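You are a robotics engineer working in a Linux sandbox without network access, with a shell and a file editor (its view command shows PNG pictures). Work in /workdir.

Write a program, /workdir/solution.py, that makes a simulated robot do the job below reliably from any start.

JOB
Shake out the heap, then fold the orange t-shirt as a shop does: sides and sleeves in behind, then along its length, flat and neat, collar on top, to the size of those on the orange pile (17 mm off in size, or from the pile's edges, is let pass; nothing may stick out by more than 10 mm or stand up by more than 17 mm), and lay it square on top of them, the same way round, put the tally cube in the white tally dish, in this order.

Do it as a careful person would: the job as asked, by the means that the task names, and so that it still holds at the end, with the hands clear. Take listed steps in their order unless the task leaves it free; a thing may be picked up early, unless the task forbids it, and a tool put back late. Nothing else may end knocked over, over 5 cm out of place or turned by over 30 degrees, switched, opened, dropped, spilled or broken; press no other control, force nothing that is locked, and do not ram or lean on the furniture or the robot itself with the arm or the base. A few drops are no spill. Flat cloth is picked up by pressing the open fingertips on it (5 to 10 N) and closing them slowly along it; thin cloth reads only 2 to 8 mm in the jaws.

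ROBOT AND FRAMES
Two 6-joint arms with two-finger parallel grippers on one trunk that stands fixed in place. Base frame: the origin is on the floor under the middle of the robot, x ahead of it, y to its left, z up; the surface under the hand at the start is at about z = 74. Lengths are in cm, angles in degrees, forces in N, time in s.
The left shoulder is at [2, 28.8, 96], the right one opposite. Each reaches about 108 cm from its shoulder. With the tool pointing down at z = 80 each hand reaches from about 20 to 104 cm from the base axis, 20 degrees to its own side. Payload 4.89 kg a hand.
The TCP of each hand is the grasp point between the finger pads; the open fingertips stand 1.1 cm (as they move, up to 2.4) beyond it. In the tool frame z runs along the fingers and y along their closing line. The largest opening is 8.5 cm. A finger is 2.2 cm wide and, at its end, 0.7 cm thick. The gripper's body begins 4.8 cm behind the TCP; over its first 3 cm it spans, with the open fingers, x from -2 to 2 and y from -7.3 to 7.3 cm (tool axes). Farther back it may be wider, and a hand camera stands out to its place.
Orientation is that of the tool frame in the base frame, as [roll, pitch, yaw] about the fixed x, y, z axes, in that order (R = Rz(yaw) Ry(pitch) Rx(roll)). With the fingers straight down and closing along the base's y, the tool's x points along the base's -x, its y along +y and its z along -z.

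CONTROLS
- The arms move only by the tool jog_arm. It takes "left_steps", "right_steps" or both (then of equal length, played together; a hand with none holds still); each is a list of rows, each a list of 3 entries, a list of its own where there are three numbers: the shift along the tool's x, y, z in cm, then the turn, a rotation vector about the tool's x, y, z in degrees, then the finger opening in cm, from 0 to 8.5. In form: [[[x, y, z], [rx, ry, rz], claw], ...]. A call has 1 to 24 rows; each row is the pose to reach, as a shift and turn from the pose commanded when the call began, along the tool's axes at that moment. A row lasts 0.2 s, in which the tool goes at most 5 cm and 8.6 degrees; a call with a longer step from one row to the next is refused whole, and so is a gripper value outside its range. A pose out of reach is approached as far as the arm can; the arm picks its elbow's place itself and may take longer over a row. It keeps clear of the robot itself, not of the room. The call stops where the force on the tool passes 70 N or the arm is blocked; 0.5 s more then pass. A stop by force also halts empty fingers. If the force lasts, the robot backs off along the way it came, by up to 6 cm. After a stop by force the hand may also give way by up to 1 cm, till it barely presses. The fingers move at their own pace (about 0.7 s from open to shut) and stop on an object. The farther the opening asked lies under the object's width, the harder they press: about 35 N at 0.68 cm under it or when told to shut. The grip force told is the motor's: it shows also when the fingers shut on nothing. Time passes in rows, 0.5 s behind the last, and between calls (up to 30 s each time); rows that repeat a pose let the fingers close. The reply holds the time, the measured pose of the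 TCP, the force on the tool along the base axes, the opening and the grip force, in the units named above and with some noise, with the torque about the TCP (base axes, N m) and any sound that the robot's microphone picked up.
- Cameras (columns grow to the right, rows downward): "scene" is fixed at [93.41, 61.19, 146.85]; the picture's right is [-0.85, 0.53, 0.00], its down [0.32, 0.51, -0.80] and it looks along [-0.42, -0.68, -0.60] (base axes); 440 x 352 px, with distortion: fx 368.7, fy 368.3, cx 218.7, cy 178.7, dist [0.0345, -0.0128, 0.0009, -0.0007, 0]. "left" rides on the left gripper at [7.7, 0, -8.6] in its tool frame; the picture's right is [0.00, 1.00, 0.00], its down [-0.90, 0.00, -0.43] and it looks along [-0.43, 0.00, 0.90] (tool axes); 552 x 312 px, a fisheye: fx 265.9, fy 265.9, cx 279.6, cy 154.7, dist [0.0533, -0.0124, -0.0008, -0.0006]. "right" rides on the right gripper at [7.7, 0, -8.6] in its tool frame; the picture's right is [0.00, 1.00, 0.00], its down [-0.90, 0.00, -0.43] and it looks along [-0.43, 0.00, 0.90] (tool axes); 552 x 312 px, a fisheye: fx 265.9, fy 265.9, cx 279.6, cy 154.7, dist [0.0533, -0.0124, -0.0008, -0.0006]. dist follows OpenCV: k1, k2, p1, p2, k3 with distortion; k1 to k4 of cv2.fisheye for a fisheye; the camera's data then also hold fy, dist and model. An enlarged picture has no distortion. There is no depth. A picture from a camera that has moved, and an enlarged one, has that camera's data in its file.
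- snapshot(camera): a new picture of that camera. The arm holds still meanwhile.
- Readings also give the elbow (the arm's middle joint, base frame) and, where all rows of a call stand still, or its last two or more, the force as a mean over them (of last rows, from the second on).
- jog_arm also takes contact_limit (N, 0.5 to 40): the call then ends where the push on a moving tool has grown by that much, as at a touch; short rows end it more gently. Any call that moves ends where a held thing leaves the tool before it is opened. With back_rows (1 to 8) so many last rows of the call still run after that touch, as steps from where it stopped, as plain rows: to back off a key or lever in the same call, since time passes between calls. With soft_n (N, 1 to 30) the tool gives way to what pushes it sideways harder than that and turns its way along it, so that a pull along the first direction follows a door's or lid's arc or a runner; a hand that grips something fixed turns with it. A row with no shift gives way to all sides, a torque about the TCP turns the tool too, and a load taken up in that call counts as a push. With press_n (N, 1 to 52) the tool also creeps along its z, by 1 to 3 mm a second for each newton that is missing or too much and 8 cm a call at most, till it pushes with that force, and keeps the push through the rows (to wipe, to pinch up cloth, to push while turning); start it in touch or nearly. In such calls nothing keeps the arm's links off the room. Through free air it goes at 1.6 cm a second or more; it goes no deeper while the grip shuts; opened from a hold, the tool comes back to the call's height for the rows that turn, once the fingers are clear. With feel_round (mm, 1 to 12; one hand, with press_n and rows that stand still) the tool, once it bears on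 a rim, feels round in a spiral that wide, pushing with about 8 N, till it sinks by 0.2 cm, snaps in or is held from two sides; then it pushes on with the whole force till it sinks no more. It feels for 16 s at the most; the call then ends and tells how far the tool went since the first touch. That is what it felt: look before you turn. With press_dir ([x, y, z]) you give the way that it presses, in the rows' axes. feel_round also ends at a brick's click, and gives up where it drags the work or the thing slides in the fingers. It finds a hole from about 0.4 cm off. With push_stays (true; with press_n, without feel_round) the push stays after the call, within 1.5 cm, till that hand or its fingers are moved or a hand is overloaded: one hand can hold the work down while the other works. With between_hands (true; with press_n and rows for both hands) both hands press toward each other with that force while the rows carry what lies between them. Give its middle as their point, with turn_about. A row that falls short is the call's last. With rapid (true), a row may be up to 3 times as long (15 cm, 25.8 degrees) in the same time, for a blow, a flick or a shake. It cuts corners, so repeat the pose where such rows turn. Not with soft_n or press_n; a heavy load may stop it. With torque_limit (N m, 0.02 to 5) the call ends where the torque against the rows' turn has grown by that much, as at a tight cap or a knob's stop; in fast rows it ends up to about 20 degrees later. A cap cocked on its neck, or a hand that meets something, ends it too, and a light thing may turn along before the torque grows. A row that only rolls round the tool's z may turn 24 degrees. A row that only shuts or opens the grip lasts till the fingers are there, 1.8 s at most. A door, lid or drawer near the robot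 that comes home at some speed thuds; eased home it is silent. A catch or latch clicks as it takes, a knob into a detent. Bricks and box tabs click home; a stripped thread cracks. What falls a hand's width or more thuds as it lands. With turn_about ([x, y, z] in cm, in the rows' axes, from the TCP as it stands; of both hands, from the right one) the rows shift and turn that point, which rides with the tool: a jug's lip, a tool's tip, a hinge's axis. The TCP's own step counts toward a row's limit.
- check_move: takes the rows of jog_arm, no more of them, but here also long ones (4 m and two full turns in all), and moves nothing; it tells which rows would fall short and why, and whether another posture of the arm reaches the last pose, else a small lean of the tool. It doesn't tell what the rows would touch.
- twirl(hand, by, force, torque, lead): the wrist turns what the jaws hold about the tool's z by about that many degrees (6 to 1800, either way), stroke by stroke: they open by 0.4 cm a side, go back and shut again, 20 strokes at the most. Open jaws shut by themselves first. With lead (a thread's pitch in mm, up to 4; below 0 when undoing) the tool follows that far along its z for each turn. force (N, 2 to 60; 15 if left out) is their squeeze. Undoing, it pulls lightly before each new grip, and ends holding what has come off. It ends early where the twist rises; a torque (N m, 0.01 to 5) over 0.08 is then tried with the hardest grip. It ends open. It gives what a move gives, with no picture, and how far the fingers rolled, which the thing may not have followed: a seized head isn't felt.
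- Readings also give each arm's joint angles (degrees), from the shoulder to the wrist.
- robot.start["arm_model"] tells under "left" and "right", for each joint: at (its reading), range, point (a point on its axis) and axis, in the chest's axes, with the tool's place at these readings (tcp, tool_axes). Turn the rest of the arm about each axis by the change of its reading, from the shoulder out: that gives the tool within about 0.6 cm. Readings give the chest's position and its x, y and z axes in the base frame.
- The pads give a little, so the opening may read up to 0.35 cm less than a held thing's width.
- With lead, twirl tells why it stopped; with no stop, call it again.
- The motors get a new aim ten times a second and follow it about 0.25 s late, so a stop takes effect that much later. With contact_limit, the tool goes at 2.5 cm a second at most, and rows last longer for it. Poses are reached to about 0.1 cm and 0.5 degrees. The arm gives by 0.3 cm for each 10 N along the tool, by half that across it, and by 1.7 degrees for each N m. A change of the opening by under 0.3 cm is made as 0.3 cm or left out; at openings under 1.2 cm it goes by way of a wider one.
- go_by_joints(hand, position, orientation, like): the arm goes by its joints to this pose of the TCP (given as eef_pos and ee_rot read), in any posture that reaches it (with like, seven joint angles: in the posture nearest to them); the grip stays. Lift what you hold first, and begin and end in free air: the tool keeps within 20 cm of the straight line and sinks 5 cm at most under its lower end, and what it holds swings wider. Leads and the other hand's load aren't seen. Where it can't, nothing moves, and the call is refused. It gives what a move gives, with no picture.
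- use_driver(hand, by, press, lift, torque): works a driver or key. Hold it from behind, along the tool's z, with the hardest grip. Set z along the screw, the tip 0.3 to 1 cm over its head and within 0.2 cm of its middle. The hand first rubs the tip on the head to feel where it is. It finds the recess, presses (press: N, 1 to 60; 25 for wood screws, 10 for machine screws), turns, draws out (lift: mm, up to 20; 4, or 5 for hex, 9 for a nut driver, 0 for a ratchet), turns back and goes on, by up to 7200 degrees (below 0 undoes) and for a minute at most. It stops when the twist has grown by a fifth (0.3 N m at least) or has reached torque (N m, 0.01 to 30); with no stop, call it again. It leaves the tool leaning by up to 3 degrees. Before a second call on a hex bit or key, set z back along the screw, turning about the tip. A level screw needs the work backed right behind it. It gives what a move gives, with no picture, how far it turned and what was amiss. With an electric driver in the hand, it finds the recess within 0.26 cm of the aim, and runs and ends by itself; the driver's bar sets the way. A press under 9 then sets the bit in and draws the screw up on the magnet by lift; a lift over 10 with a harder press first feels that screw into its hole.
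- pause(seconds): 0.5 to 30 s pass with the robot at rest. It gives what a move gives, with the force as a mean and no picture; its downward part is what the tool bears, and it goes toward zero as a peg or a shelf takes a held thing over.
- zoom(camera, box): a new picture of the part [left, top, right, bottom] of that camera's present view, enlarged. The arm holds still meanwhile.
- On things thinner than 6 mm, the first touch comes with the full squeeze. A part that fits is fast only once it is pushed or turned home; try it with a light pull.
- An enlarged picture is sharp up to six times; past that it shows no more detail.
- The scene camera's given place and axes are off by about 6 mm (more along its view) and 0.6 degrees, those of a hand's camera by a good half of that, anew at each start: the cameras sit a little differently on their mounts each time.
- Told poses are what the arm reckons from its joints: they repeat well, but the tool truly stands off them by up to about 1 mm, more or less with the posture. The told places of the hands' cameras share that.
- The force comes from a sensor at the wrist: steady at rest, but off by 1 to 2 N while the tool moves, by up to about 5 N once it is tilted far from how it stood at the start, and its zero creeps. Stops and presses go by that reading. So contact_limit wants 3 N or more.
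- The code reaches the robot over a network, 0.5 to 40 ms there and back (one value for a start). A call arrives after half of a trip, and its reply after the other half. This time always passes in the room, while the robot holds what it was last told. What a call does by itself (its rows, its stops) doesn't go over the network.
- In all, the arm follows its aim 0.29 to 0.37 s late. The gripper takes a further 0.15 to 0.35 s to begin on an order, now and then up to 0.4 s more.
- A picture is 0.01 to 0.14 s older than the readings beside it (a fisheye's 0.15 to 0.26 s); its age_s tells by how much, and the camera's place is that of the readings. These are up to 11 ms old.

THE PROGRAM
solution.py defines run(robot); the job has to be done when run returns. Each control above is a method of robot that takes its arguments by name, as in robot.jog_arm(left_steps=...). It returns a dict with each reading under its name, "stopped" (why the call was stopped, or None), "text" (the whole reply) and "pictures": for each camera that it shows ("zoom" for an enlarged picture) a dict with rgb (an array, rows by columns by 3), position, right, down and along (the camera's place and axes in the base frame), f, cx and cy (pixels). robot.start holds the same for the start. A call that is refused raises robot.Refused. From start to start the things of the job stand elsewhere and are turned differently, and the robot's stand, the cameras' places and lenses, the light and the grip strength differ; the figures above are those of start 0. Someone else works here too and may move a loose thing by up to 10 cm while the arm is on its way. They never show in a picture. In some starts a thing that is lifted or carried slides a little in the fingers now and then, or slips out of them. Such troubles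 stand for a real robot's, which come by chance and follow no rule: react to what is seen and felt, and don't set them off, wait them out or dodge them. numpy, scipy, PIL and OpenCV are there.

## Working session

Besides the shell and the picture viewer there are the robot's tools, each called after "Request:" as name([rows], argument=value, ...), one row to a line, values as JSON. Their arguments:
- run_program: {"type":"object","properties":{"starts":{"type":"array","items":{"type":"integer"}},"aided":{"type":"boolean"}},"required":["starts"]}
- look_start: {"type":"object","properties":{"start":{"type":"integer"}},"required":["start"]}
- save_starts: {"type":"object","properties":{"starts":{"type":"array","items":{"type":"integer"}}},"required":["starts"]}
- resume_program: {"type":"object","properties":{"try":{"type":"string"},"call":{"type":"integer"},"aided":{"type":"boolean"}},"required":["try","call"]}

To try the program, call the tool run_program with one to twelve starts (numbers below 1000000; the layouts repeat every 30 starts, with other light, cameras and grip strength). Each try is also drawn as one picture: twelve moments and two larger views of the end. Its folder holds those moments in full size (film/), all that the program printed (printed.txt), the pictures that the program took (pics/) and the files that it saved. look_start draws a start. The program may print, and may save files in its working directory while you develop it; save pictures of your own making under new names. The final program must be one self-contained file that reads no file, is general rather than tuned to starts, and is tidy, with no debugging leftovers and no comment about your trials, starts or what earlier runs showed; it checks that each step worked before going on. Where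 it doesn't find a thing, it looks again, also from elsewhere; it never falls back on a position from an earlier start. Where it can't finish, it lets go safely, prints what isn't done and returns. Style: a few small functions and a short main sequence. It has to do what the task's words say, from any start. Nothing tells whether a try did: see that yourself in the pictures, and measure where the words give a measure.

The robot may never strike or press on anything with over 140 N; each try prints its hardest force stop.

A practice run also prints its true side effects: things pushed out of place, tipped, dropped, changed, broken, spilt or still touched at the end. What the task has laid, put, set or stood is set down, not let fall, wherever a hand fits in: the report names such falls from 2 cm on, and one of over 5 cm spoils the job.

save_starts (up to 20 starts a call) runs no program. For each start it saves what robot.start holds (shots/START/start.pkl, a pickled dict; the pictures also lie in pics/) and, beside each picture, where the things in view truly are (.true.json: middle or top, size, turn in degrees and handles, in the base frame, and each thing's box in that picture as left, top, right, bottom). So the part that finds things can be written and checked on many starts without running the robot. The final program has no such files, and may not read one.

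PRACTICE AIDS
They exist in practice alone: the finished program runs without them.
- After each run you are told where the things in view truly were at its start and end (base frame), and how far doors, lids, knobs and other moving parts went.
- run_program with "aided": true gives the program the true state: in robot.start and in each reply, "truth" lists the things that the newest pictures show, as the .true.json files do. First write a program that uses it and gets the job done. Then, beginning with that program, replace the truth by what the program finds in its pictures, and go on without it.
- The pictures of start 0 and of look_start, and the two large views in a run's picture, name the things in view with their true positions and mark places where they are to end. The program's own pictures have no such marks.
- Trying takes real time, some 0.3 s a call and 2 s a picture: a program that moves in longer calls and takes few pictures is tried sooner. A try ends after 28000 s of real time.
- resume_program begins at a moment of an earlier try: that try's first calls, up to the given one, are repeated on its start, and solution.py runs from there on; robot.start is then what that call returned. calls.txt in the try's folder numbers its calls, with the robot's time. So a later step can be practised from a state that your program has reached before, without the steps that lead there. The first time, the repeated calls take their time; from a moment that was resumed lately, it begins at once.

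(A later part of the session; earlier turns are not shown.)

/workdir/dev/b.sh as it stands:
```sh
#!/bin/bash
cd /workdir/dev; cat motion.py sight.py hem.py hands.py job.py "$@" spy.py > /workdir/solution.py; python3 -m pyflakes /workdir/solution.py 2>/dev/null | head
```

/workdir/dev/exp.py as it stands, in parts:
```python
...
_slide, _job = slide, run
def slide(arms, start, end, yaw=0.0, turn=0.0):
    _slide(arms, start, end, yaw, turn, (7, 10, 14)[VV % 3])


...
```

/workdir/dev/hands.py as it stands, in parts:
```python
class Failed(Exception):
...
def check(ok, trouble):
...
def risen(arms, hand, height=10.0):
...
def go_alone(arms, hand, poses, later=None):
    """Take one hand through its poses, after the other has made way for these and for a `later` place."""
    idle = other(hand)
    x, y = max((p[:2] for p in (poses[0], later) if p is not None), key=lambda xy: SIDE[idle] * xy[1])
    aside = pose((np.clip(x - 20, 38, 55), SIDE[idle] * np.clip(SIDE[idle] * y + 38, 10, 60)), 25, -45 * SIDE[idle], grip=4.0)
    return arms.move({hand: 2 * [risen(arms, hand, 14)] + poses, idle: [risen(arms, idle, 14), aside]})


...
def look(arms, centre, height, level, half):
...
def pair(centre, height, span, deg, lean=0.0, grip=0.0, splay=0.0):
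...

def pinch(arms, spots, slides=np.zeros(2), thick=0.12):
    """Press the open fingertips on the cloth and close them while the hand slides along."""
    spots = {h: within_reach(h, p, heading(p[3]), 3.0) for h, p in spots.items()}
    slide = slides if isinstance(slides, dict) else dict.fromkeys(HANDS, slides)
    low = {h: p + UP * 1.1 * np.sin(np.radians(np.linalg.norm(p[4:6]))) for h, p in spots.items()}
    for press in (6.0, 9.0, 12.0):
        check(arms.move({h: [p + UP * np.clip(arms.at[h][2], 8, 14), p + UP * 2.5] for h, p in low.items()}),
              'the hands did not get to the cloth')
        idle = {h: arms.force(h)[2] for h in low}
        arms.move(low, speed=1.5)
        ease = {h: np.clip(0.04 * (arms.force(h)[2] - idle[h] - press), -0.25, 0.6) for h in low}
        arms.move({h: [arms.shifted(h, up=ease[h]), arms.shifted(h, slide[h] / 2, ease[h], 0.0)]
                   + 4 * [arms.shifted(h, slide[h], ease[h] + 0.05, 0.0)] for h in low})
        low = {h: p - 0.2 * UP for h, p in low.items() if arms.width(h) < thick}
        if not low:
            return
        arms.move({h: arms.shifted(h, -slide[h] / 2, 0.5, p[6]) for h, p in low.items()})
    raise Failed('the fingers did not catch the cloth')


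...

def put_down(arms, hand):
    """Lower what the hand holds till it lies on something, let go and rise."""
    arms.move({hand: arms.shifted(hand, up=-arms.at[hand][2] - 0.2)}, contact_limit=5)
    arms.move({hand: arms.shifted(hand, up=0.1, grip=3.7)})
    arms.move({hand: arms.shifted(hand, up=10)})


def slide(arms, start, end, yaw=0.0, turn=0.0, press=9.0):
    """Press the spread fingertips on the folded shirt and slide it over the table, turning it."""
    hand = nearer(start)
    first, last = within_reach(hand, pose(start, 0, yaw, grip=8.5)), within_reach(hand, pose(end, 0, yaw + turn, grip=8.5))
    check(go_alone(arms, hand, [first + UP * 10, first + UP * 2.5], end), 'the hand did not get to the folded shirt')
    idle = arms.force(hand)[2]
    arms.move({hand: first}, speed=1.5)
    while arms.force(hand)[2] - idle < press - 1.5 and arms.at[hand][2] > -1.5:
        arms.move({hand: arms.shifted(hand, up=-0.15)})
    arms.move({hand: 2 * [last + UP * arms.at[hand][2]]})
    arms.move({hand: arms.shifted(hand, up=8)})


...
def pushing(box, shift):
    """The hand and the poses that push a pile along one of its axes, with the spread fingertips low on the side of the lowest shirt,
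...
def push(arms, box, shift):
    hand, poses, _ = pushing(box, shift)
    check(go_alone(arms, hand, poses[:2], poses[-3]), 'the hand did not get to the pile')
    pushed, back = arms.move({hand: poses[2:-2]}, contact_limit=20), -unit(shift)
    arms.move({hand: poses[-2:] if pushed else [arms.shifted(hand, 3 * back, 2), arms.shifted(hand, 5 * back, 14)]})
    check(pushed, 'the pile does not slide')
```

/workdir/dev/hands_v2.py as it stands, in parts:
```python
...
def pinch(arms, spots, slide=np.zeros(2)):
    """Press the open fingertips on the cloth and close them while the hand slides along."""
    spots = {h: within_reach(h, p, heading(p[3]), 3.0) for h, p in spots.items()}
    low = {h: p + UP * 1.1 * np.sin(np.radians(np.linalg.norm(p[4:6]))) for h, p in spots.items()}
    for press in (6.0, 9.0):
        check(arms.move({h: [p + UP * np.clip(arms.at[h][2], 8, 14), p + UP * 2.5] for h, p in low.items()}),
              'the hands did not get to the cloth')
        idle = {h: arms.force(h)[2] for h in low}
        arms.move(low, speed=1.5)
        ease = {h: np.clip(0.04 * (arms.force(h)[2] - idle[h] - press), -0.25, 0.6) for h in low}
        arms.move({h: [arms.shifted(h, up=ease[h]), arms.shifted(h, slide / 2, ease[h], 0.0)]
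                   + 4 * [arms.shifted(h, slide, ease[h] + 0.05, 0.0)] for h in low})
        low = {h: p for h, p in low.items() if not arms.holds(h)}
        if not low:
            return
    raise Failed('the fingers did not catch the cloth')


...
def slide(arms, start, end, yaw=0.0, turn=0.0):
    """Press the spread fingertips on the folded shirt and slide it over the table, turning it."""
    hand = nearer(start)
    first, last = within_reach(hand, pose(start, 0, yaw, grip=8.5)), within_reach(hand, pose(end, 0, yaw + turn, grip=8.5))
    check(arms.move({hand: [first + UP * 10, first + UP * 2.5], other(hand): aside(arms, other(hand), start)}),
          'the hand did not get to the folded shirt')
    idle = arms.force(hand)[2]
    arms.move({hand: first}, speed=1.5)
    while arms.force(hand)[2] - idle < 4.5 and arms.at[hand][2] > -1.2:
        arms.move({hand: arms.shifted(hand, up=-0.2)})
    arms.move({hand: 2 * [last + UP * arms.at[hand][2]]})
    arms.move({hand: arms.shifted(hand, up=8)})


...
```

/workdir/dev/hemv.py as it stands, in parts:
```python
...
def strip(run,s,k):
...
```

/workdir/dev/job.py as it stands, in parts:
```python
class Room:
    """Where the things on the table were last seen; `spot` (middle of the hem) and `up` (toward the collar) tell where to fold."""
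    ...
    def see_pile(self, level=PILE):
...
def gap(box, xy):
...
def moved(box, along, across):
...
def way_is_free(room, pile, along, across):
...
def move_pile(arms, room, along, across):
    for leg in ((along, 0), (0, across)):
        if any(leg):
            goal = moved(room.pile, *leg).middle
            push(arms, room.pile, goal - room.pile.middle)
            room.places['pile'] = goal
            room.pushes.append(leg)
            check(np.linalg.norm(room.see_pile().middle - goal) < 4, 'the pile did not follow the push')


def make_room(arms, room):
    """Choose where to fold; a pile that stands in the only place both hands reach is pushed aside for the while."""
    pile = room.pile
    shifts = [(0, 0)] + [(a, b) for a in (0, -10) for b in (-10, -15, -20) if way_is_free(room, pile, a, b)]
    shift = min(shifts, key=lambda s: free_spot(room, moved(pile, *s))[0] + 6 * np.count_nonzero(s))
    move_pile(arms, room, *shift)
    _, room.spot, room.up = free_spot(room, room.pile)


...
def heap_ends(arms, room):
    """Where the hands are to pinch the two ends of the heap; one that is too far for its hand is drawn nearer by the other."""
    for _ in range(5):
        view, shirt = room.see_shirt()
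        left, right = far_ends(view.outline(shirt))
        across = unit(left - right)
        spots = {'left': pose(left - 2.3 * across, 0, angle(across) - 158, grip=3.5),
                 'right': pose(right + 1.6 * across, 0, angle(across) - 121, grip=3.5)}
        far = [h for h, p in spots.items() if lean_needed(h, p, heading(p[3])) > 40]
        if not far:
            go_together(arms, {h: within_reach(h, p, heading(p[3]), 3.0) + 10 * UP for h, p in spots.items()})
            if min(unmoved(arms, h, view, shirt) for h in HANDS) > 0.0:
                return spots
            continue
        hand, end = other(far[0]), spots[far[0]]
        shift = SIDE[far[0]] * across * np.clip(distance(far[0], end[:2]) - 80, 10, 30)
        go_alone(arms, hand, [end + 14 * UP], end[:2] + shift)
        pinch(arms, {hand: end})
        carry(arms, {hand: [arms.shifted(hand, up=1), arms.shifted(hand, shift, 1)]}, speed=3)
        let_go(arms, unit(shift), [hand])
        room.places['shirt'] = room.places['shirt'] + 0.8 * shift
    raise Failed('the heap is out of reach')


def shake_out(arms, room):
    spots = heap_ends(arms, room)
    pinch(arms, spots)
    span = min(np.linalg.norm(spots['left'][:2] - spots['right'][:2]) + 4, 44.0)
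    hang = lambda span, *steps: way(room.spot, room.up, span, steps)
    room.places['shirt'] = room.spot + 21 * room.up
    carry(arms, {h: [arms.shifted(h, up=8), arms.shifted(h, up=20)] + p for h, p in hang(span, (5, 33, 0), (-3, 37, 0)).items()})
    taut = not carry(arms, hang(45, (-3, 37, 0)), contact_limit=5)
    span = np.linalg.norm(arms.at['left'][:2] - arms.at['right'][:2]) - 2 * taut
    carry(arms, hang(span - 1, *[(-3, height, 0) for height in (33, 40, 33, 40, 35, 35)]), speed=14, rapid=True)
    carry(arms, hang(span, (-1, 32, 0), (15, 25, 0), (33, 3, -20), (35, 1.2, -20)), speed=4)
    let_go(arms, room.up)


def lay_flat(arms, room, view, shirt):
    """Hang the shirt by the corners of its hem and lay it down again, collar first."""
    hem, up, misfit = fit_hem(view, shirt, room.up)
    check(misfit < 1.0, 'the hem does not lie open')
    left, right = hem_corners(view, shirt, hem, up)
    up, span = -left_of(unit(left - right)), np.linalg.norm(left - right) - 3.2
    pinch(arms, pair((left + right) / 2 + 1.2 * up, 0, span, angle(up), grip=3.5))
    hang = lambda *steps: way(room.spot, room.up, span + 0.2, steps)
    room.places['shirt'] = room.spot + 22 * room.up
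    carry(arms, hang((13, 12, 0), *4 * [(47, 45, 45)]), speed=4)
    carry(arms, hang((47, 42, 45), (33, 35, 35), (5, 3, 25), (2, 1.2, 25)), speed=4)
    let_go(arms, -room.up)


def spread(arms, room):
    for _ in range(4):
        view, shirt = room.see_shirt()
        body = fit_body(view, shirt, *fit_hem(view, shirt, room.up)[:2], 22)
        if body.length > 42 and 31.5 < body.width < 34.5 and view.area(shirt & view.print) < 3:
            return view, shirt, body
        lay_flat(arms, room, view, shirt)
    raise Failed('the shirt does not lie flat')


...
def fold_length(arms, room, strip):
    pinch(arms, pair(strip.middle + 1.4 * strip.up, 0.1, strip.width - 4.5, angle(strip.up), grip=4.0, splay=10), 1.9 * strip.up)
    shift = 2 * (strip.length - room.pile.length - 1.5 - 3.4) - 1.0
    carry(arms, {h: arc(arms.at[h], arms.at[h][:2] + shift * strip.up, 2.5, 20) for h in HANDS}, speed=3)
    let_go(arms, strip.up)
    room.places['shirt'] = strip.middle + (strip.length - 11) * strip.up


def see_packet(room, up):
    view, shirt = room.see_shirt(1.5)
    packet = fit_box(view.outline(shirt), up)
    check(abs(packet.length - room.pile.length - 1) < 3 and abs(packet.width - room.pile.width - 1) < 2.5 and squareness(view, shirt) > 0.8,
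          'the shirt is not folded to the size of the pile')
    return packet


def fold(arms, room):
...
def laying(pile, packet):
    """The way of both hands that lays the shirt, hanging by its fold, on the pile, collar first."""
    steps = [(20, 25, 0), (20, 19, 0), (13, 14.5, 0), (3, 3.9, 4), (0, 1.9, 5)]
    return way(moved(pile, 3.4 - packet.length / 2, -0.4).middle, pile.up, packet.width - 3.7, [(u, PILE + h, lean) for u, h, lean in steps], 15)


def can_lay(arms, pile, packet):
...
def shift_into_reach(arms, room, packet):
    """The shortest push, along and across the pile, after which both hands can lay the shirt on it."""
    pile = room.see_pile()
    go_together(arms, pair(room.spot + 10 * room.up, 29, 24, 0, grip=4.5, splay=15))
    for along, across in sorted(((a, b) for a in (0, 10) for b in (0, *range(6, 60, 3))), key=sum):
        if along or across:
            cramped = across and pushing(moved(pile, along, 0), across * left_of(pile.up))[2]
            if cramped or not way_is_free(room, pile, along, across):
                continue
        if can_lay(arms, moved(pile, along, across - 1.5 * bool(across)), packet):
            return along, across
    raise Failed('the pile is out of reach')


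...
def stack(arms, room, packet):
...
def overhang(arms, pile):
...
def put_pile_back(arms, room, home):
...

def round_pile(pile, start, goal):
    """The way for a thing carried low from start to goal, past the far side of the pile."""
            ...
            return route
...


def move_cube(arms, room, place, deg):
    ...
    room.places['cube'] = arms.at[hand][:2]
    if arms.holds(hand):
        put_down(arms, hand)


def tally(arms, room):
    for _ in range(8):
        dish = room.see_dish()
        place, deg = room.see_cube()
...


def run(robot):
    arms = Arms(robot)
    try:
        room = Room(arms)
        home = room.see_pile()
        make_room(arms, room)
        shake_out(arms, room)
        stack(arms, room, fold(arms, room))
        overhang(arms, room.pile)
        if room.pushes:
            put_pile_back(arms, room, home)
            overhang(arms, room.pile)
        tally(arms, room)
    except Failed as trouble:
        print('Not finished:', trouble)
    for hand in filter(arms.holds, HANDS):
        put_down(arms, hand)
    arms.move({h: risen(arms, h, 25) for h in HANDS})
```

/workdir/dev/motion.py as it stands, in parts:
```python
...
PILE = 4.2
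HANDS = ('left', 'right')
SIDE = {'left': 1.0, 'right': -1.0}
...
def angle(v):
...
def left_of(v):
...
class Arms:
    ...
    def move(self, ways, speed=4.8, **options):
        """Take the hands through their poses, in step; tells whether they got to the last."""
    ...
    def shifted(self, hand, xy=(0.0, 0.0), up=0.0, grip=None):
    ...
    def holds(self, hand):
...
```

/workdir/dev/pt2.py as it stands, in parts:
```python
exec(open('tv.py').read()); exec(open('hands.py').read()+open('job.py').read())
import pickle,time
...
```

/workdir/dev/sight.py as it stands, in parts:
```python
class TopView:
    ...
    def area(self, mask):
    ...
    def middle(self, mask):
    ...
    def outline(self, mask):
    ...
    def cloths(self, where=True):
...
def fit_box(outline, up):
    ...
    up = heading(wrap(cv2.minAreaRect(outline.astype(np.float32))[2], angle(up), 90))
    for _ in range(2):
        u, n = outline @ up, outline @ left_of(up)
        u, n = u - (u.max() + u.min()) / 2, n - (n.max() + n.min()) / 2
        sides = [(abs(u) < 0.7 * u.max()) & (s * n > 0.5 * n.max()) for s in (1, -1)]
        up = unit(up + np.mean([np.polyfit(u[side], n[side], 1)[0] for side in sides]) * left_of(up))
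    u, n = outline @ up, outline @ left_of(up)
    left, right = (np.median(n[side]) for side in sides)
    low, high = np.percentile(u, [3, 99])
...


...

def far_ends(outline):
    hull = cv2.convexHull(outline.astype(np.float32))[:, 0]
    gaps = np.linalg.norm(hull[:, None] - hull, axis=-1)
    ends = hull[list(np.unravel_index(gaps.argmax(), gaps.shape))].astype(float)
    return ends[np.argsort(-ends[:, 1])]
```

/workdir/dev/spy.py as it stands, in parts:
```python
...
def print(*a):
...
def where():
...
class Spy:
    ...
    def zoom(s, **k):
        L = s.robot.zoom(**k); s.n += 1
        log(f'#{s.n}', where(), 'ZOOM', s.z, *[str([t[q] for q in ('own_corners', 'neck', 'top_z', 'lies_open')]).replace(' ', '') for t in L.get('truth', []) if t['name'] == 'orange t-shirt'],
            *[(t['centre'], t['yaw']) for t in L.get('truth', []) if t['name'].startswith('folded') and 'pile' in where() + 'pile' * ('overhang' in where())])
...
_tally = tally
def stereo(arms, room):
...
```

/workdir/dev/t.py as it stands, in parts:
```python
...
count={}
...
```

View /workdir/m.png

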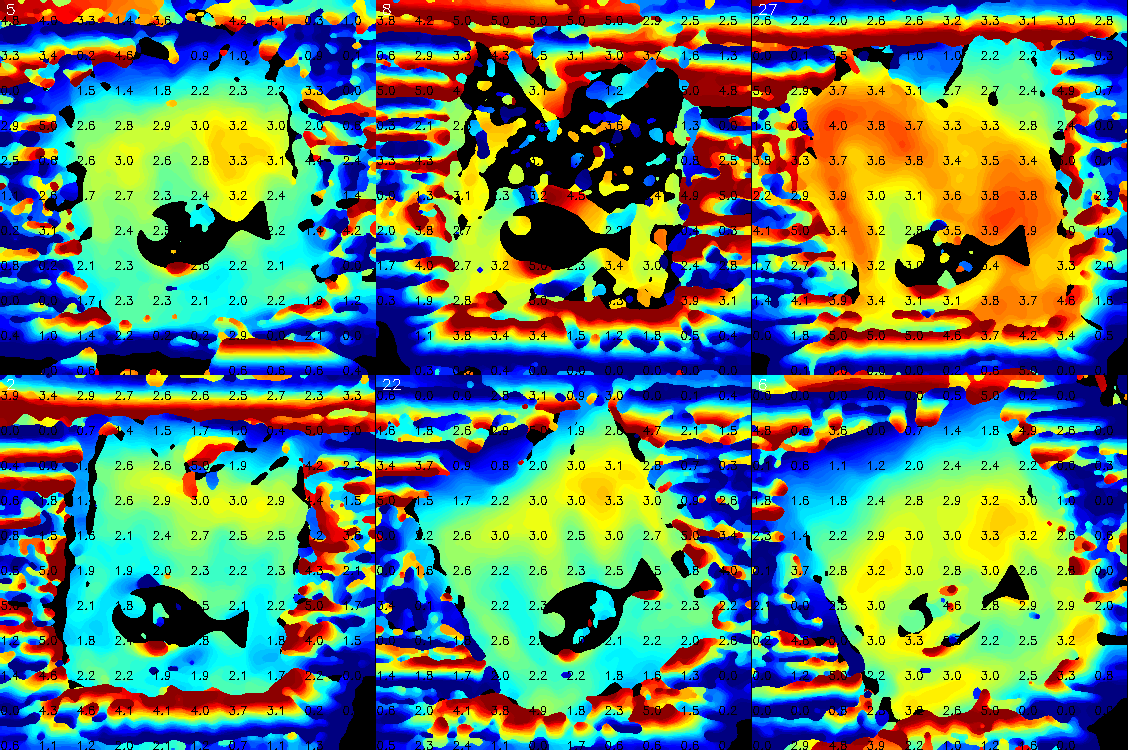

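```bash
cd /workdir; grep -E "stack/(carry|let_go|pat)" runs/020_start26/log.txt | tail -7 | cut -c1-400; grep -hE "NOTE|STOP" runs/020_start{5,6,13,18,22,19,2,8,27}/log.txt | grep -v "changed by as much" | cut -c1-330 | head -20; grep -h "stack/pat" runs/020_start5/log.txt | cut -c1-200
```

```text
[1879] #95 stack/carry t 252.4 l [47.4, 4.6, 28.0, -109.1, -5.0, -14.2] F[0.0, -1.5, -1.4] w0.61 r [43.0, -8.4, 28.0, 70.9, 4.8, 14.1] F[-0.3, 0.2, -1.4] w0.64 
[1921] #96 stack/carry t 255.3 l [51.2, -26.1, 29.2, -80.4, 2.7, -14.9] F[-0.7, -1.0, -0.4] w0.56 r [53.5, -39.5, 29.2, 99.9, -2.5, 14.7] F[-0.6, 0.1, -0.8] w0.64 
[1988] #97 stack/carry t 258.5 l [31.5, -29.5, 6.1, -80.4, 7.3, -14.1] F[0.4, -1.1, 0.5] w0.56 r [33.8, -43.0, 6.1, 99.9, 0.7, 15.9] F[0.8, 0.4, -0.4] w0.64 
[2013] #98 stack/let_go t 259.9 l [31.5, -29.5, 6.3, -80.4, 7.3, -14.1] F[-0.3, -0.8, 0.0] w2.96 r [33.9, -43.0, 6.3, 99.9, 0.7, 15.9] F[-0.6, -0.2, -1.4] w3.04 
[2027] #99 stack/let_go t 260.9 l [29.2, -29.3, 7.3, -80.4, 7.3, -14.1] F[-0.3, -0.8, -0.2] w2.96 r [30.6, -45.0, 9.3, 99.7, -4.4, 16.2] F[-0.1, 0.6, -0.5] w3.04  NOTE left hand OOR: row 2 (row 2: the arm would meet the other arm; short by 2.5 cm and 0.0 degrees)
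[2029] #100 stack/pat t 261.8 l [29.2, -29.3, 7.3, -80.4, 7.3, -14.1] F[-0.2, -1.1, -0.3] w2.96 r [30.6, -45.0, 11.7, 99.7, -4.4, 16.1] F[-1.2, 0.4, -0.4] w3.04  NOTE left hand OOR: row 1 (row 1: the arm would meet the other arm; short by 3.3 cm and 0.0 degrees)
[2032] #101 stack/pat t 263.4 r [30.7, -45.1, 19.7, 99.7, -4.5, 16.4] F[-1.0, -0.1, -0.4] w8.51 
[2078] #133 tally/tally/move_cube t 302.2 r [56.8, -7.7, 4.7, 26.3, 0.0, 0.2] F[0.1, 1.0, -0.1] w0.0 STOP stopped in row 7 (right hand): the held thing left the tool; the commanded pose is now the measured one
[2093] #134 tally/tally/see_dish t 313.2 l [45.2, 16.7, 25.0, -44.8, -0.1, 0.1] F[-0.2, 0.1, -0.3] w3.97 r [45.2, 8.4, 13.8, 89.8, -0.4, -0.1] F[-0.3, 0.2, -0.5] w6.05  NOTE left hand OOR: row 9 (row 9: the arm would meet the other arm; short by 2.2 cm and 0.0 degrees)
[1597] #100 stack/turn_round/slide/slide t 229.7 l [66.2, 22.9, 6.7, 100.7, 0.3, 0.1] F[-0.3, -0.1, -0.2] w8.48 STOP stopped in row 2 (left hand): the held thing left the tool; the commanded pose is now the measured one
[1934] #123 tally/tally/move_cube t 279.8 l [43.6, 6.7, 4.8, -20.4, -0.0, 0.2] F[0.7, 0.4, 0.7] w0.0 STOP stopped in row 14 (left hand): the held thing left the tool; the commanded pose is now the measured one
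[1561] #80 stack/turn_round/slide/slide t 183.5 r [61.9, -6.3, 6.8, 104.1, 0.2, -0.1] F[-0.4, 0.0, 0.6] w8.52 STOP stopped in row 2 (right hand): the held thing left the tool; the commanded pose is now the measured one
[2100] #125 tally/tally/move_cube t 293.6 r [60.0, 13.5, 4.6, 90.2, -0.1, 0.2] F[-0.3, -0.2, 0.7] w0.0 STOP stopped in row 5 (right hand): the held thing left the tool; the commanded pose is now the measured one
[2104] #126 tally/tally/see_dish t 296.7 l [51.8, 19.3, 25.0, -45.0, 0.2, 0.1] F[-0.1, 0.3, 0.5] w4.0 r [60.0, 13.5, 14.0, 90.2, -0.1, -0.0] F[-0.1, 0.4, 0.0] w0.0  NOTE left hand OOR: row 12 (row 12: the arm would meet the other arm; short by 5.0 cm and 0.0 degrees)
[1880] #91 stack/pat t 212.4 l [37.9, 10.0, 25.0, -44.9, -0.1, -0.1] F[-0.2, 0.4, 0.2] w4.0 r [48.0, -33.3, 8.2, 11.1, 0.0, -0.1] F[0.3, 0.2, 0.2] w8.51 
[1893] #92 stack/pat t 214.3 r [47.9, -33.3, 8.2, 11.1, 0.2, -0.1] F[0.1, 0.3, -0.2] w8.51 
[1906] #93 stack/pat t 216.5 r [47.0, -28.8, 8.2, 11.1, 0.1, -0.1] F[-0.2, 0.2, -0.4] w8.51 
[1919] #94 stack/pat t 219.0 r [43.6, -34.2, 8.2, 11.1, 0.2, -0.1] F[-0.4, 0.2, -0.2] w8.51 
[1932] #95 stack/pat t 221.2 r [42.6, -29.7, 8.2, 11.1, 0.2, -0.1] F[-0.1, 0.9, -0.6] w8.51 
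[1944] #96 stack/pat t 223.7 r [39.1, -35.0, 8.2, 11.1, 0.2, -0.1] F[0.0, 0.4, -0.3] w8.51 
[1957] #97 stack/pat t 225.9 r [38.2, -30.5, 8.2, 11.1, 0.2, -0.1] F[-0.1, 0.0, -0.7] w8.51 
[1958] #98 stack/pat t 227.0 r [38.2, -30.5, 16.2, 11.1, 0.3, -0.0] F[-0.1, 0.3, -0.4] w8.51 
```

```bash
cd /workdir/dev; python3 - <<'E'
def edit(name, pairs):
    s=open(name).read()
    for a,b in pairs:
        assert s.count(a)==1,(a,s.count(a)); s=s.replace(a,b)
    open(name,'w').write(s)
edit('hands.py',[
("def pinch(arms, spots, slides=np.zeros(2), thick=0.12):","def pinch(arms, spots, slide=np.zeros(2), thick=0.12):"),
("    slide = slides if isinstance(slides, dict) else dict.fromkeys(HANDS, slides)\n",""),
("arms.shifted(h, slide[h] / 2, ease[h], 0.0)","arms.shifted(h, slide / 2, ease[h], 0.0)"),
("arms.shifted(h, slide[h], ease[h] + 0.05, 0.0)","arms.shifted(h, slide, ease[h] + 0.05, 0.0)"),
("arms.shifted(h, -slide[h] / 2, 0.5, p[6])","arms.shifted(h, -slide / 2, 0.5, p[6])"),
("for p in (poses[0], later) if","for p in (arms.at[hand], poses[0], later) if"),
('''    return arms.move({hand: 2 * [risen(arms, hand, 14)] + poses, idle: [risen(arms, idle, 14), aside]})
''','''    for _ in range(2):
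        if arms.move({hand: 2 * [risen(arms, hand, 14)] + poses, idle: [risen(arms, idle, 14), aside]}):
            return True
        for h in HANDS[::-1]:
            arms.move({h: arms.shifted(h, (0, 8 * SIDE[h]), 4)})
    return False
'''),
("turn=0.0, press=9.0):","turn=0.0):"),("< press - 1.5 and","< 11.5 and"),
("arms.move({hand: arms.shifted(hand, up=-0.15)})","arms.move({hand: arms.shifted(hand, up=-0.2)})"),
("arms.move({hand: poses[2:-2]}, contact_limit=20)","arms.move({hand: poses[2:-2]})"),
])
edit('job.py',[
("> 0.0:\n                return spots","> 0.72:\n                return spots"),
("left, right = far_ends(view.outline(shirt))","left, right = far_ends(view.outline(shirt), room.up if view.area(shirt) > 900 else np.zeros(2))"),
("hang(span, (-1, 32, 0), (15, 25, 0), (33, 3, -20), (35, 1.2, -20))","hang(span, (-3, 30, 0), (0, 26, 0), (9, 19, 0), (22, 9, -10), (33, 3, -20), (35, 1.2, -20))"),
("pair((left + right) / 2 + 1.2 * up, 0, span, angle(up), grip=3.5))","pair((left + right) / 2 + 0.5 * up, 0, span, angle(up), grip=3.5), 1.7 * up)"),
("(5, 3, 25), (2, 1.2, 25)","(5.5, 3, 25), (2.5, 1.2, 25)"),
("body.length > 42 and 31.5 < body.width","body.length > 40.5 and 31.2 < body.width"),
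("shift = 2 * (strip.length - room.pile.length - 1.5 - 3.4) - 1.0","shift = 2 * (strip.length - room.pile.length - 4.6)"),
("abs(packet.length - room.pile.length - 1) < 3","abs(packet.length - room.pile.length) < 2.5"),
("moved(pile, 3.4 - packet.length / 2, -0.4)","moved(pile, 2.3 - packet.length / 2, 0)"),
('''        if along or across:
            cramped = across and pushing(moved(pile, along, 0), across * left_of(pile.up))[2]
            if cramped or not way_is_free(room, pile, along, across):
                continue
        if can_lay(arms, moved(pile, along, across - 1.5 * bool(across)), packet):
''','''        slack = 2.0 if along or across else 0.0
        cramped = across and pushing(moved(pile, along, 0), across * left_of(pile.up))[2]
        if slack and (cramped or not way_is_free(room, pile, along, across)):
            continue
        if can_lay(arms, moved(pile, along - slack * bool(along), across - slack), packet):
'''),
('''    room.see_pile()
    move_pile(arms, room, *shift)
''','''    for _ in range(2):
        move_pile(arms, room, *shift_into_reach(arms, room, packet))
'''),
('''def run(robot):
    arms = Arms(robot)
    try:
        room = Room(arms)
        home = room.see_pile()
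        make_room(arms, room)
        shake_out(arms, room)
        stack(arms, room, fold(arms, room))
        overhang(arms, room.pile)
        if room.pushes:
            put_pile_back(arms, room, home)
            overhang(arms, room.pile)
        tally(arms, room)
    except Failed as trouble:
        print('Not finished:', trouble)
    for hand in filter(arms.holds, HANDS):
        put_down(arms, hand)
''','''def fold_and_stack(arms, room):
    for attempts_left in (2, 1, 0):
        try:
            shake_out(arms, room)
            return stack(arms, room, fold(arms, room))
        except Failed as trouble:
            check(attempts_left, trouble)
            print('Starting again:', trouble)
            empty_hands(arms)


def run(robot):
    arms = Arms(robot)
    try:
        room = Room(arms)
        home = room.see_pile()
        make_room(arms, room)
        fold_and_stack(arms, room)
        overhang(arms, room.pile)
        if room.pushes:
            put_pile_back(arms, room, home)
            overhang(arms, room.pile)
        tally(arms, room)
    except Failed as trouble:
        print('Not finished:', trouble)
    empty_hands(arms)
'''),
])
edit('hands.py',[('''def put_down(arms, hand):
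    """Lower what the hand holds till it lies on something, let go and rise."""
    arms.move({hand: arms.shifted(hand, up=-arms.at[hand][2] - 0.2)}, contact_limit=5)
    arms.move({hand: arms.shifted(hand, up=0.1, grip=3.7)})
    arms.move({hand: arms.shifted(hand, up=10)})
''','''def empty_hands(arms):
    """Lower what the hands hold till it lies on something, let go and rise."""
    full = [h for h in HANDS if arms.holds(h)]
    if full:
        arms.move({h: arms.shifted(h, up=-arms.at[h][2] - 0.2) for h in full}, contact_limit=5)
        arms.move({h: arms.shifted(h, up=0.1, grip=3.7) for h in full})
        arms.move({h: arms.shifted(h, up=10) for h in full})
''')])
edit('job.py',[('''    if arms.holds(hand):
        put_down(arms, hand)
''','''    empty_hands(arms)
''')])
edit('sight.py',[('''def far_ends(outline):
    hull = cv2.convexHull(outline.astype(np.float32))[:, 0]
    gaps = np.linalg.norm(hull[:, None] - hull, axis=-1)
''','''def far_ends(outline, ignored):
    """The two points that lie farthest apart, left one first, not counting the way along `ignored`."""
    hull = cv2.convexHull(outline.astype(np.float32))[:, 0]
    flat = hull - np.outer(hull @ ignored, ignored)
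    gaps = np.linalg.norm(flat[:, None] - flat, axis=-1)
''')])
edit('spy.py',[("('own_corners', 'neck', 'top_z', 'lies_open')]","('own_corners', 'neck', 'top_z', 'lies_open') + ('centre', 'corners') * ('overhang' in where())]")])
E
sed -n '/^def shift_into_reach/,/^def overhang/p' job.py
```

```text
def shift_into_reach(arms, room, packet):
    """The shortest push, along and across the pile, after which both hands can lay the shirt on it."""
    pile = room.see_pile()
    go_together(arms, pair(room.spot + 10 * room.up, 29, 24, 0, grip=4.5, splay=15))
    for along, across in sorted(((a, b) for a in (0, 10) for b in (0, *range(6, 60, 3))), key=sum):
        slack = 2.0 if along or across else 0.0
        cramped = across and pushing(moved(pile, along, 0), across * left_of(pile.up))[2]
        if slack and (cramped or not way_is_free(room, pile, along, across)):
            continue
        if can_lay(arms, moved(pile, along - slack * bool(along), across - slack), packet):
            return along, across
    raise Failed('the pile is out of reach')


def turn_round(arms, room, packet, pile):
    """Spin the folded shirt on the table, so that its fold comes to the far side and it lies well to the left of `pile`."""
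    start, goal = packet.middle, room.spot + 18 * room.up
    goal[1] = max(goal[1], pile.middle[1] + 28)
    if distance(nearer(start), start) > 86:
        slide(arms, start, goal, angle(packet.up), 0)
        start = goal
    slide(arms, start, goal, angle(packet.up) - 90, 190)
    room.places['shirt'] = goal


def stack(arms, room, packet):
    shift = shift_into_reach(arms, room, packet)
    turn_round(arms, room, packet, moved(room.pile, *shift))
    for _ in range(2):
        move_pile(arms, room, *shift_into_reach(arms, room, packet))
    packet = see_packet(room, packet.up)
    ways, edge = laying(room.pile, packet), moved(packet, packet.length / 2 - 1.3, 0).middle
    pinch(arms, pair(edge, 0.2, packet.width - 4.0, angle(packet.up), -6, 4.5, 15), -2.0 * packet.up, 0.42)
    carry(arms, way(edge, packet.up, packet.width - 3.7, [(-5, 7, 0), (-15, 19, 0), (-17, 28, 0)], 15), speed=4)
    check(carry(arms, {h: 3 * poses[:1] for h, poses in ways.items()}, speed=4) and carry(arms, ways, speed=3), 'the hands did not get to the pile')
    let_go(arms, -room.pile.up)
    pat(arms, room.pile)


def overhang(arms, pile):
```

```bash
cd /workdir/dev; cat > edit.py <<'E'
def edit(name, pairs):
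    s=open(name).read()
    for a,b in pairs:
        assert s.count(a)==1,(a,s.count(a)); s=s.replace(a,b)
    open(name,'w').write(s)
def swap(name, first, nxt, text):
    s=open(name).read(); a=s.index(first); b=s.index(nxt,a+1) if nxt else len(s)
    open(name,'w').write(s[:a]+text+s[b:])
E
python3 - <<'E'
from edit import *
edit('job.py',[
('''    pile = room.see_pile()
    go_together''','''    pile = room.pile
    go_together'''),
('''    shift = shift_into_reach(arms, room, packet)
    turn_round(arms, room, packet, moved(room.pile, *shift))
    for _ in range(2):
        move_pile(arms, room, *shift_into_reach(arms, room, packet))
''','''    turn_round(arms, room, packet, moved(room.pile, *shift_into_reach(arms, room, packet)))
    bring_pile_into_reach(arms, room, packet)
'''),
('''def turn_round(''','''def bring_pile_into_reach(arms, room, packet):
    room.see_pile()
    for _ in range(3):
        shift = shift_into_reach(arms, room, packet)
        if not any(shift):
            return
        move_pile(arms, room, *shift)
    raise Failed('the pile is out of reach')


def turn_round('''),
])
swap('job.py','def overhang(','def round_pile(','''def overhang(arms, pile):
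    view = look(arms, pile.middle, 32, PILE + 1, 28)
    whole = min(view.cloths(), key=lambda m: np.linalg.norm(view.middle(m) - pile.middle))
    return gap(pile, view.outline(whole)).max()


def put_pile_back(arms, room, home):
    for along, _ in 2 * room.pushes[::-1]:
        axis = room.pile.up if along else left_of(room.pile.up)
        shift = ((home.middle - room.pile.middle) @ axis) * axis
        if np.linalg.norm(shift) > 2.5:
            push(arms, room.pile, shift)
            room.places['pile'] = room.pile.middle + shift
            room.see_pile(PILE + 1)
    check(not room.pushes or np.linalg.norm(home.middle - room.pile.middle) < 4.5, 'the pile is not back in its place')


''')
swap('job.py','def run(',None,'''def run(robot):
    arms = Arms(robot)
    try:
        room = Room(arms)
        home = room.see_pile()
        make_room(arms, room)
        fold_and_stack(arms, room)
        overhang(arms, room.pile)
        put_pile_back(arms, room, home)
        tally(arms, room)
    except Failed as trouble:
        print('Not finished:', trouble)
    empty_hands(arms)
    arms.move({h: risen(arms, h, 25) for h in HANDS})
''')
edit('spy.py',[("('centre', 'corners') * ('overhang' in where())","('centre', 'corners') * ('overhang' in where() or 'put_pile' in where())"),
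('''def tally(arms, room):
    stereo(arms, room); _tally(arms, room)''','''def tally(arms, room):
    if room.pushes: overhang(arms, room.pile)
    _tally(arms, room)''')])
E
./b.sh; python3 t.py; grep -v "^\[ *[0-9]*\] #" log.txt | cut -c1-150 | tail -5
```

```text
242.30000000000004
[   3]   = overhang 2.12
[   4]   = find_dish [81.5, -78.0] 5.5
[   4]   = find_cube [60.28, 19.94] 63.44
[   4]   = find_dish [81.3, -77.9] 5.5
[   4]   = find_cube [82.06, -78.01] 63.43
```

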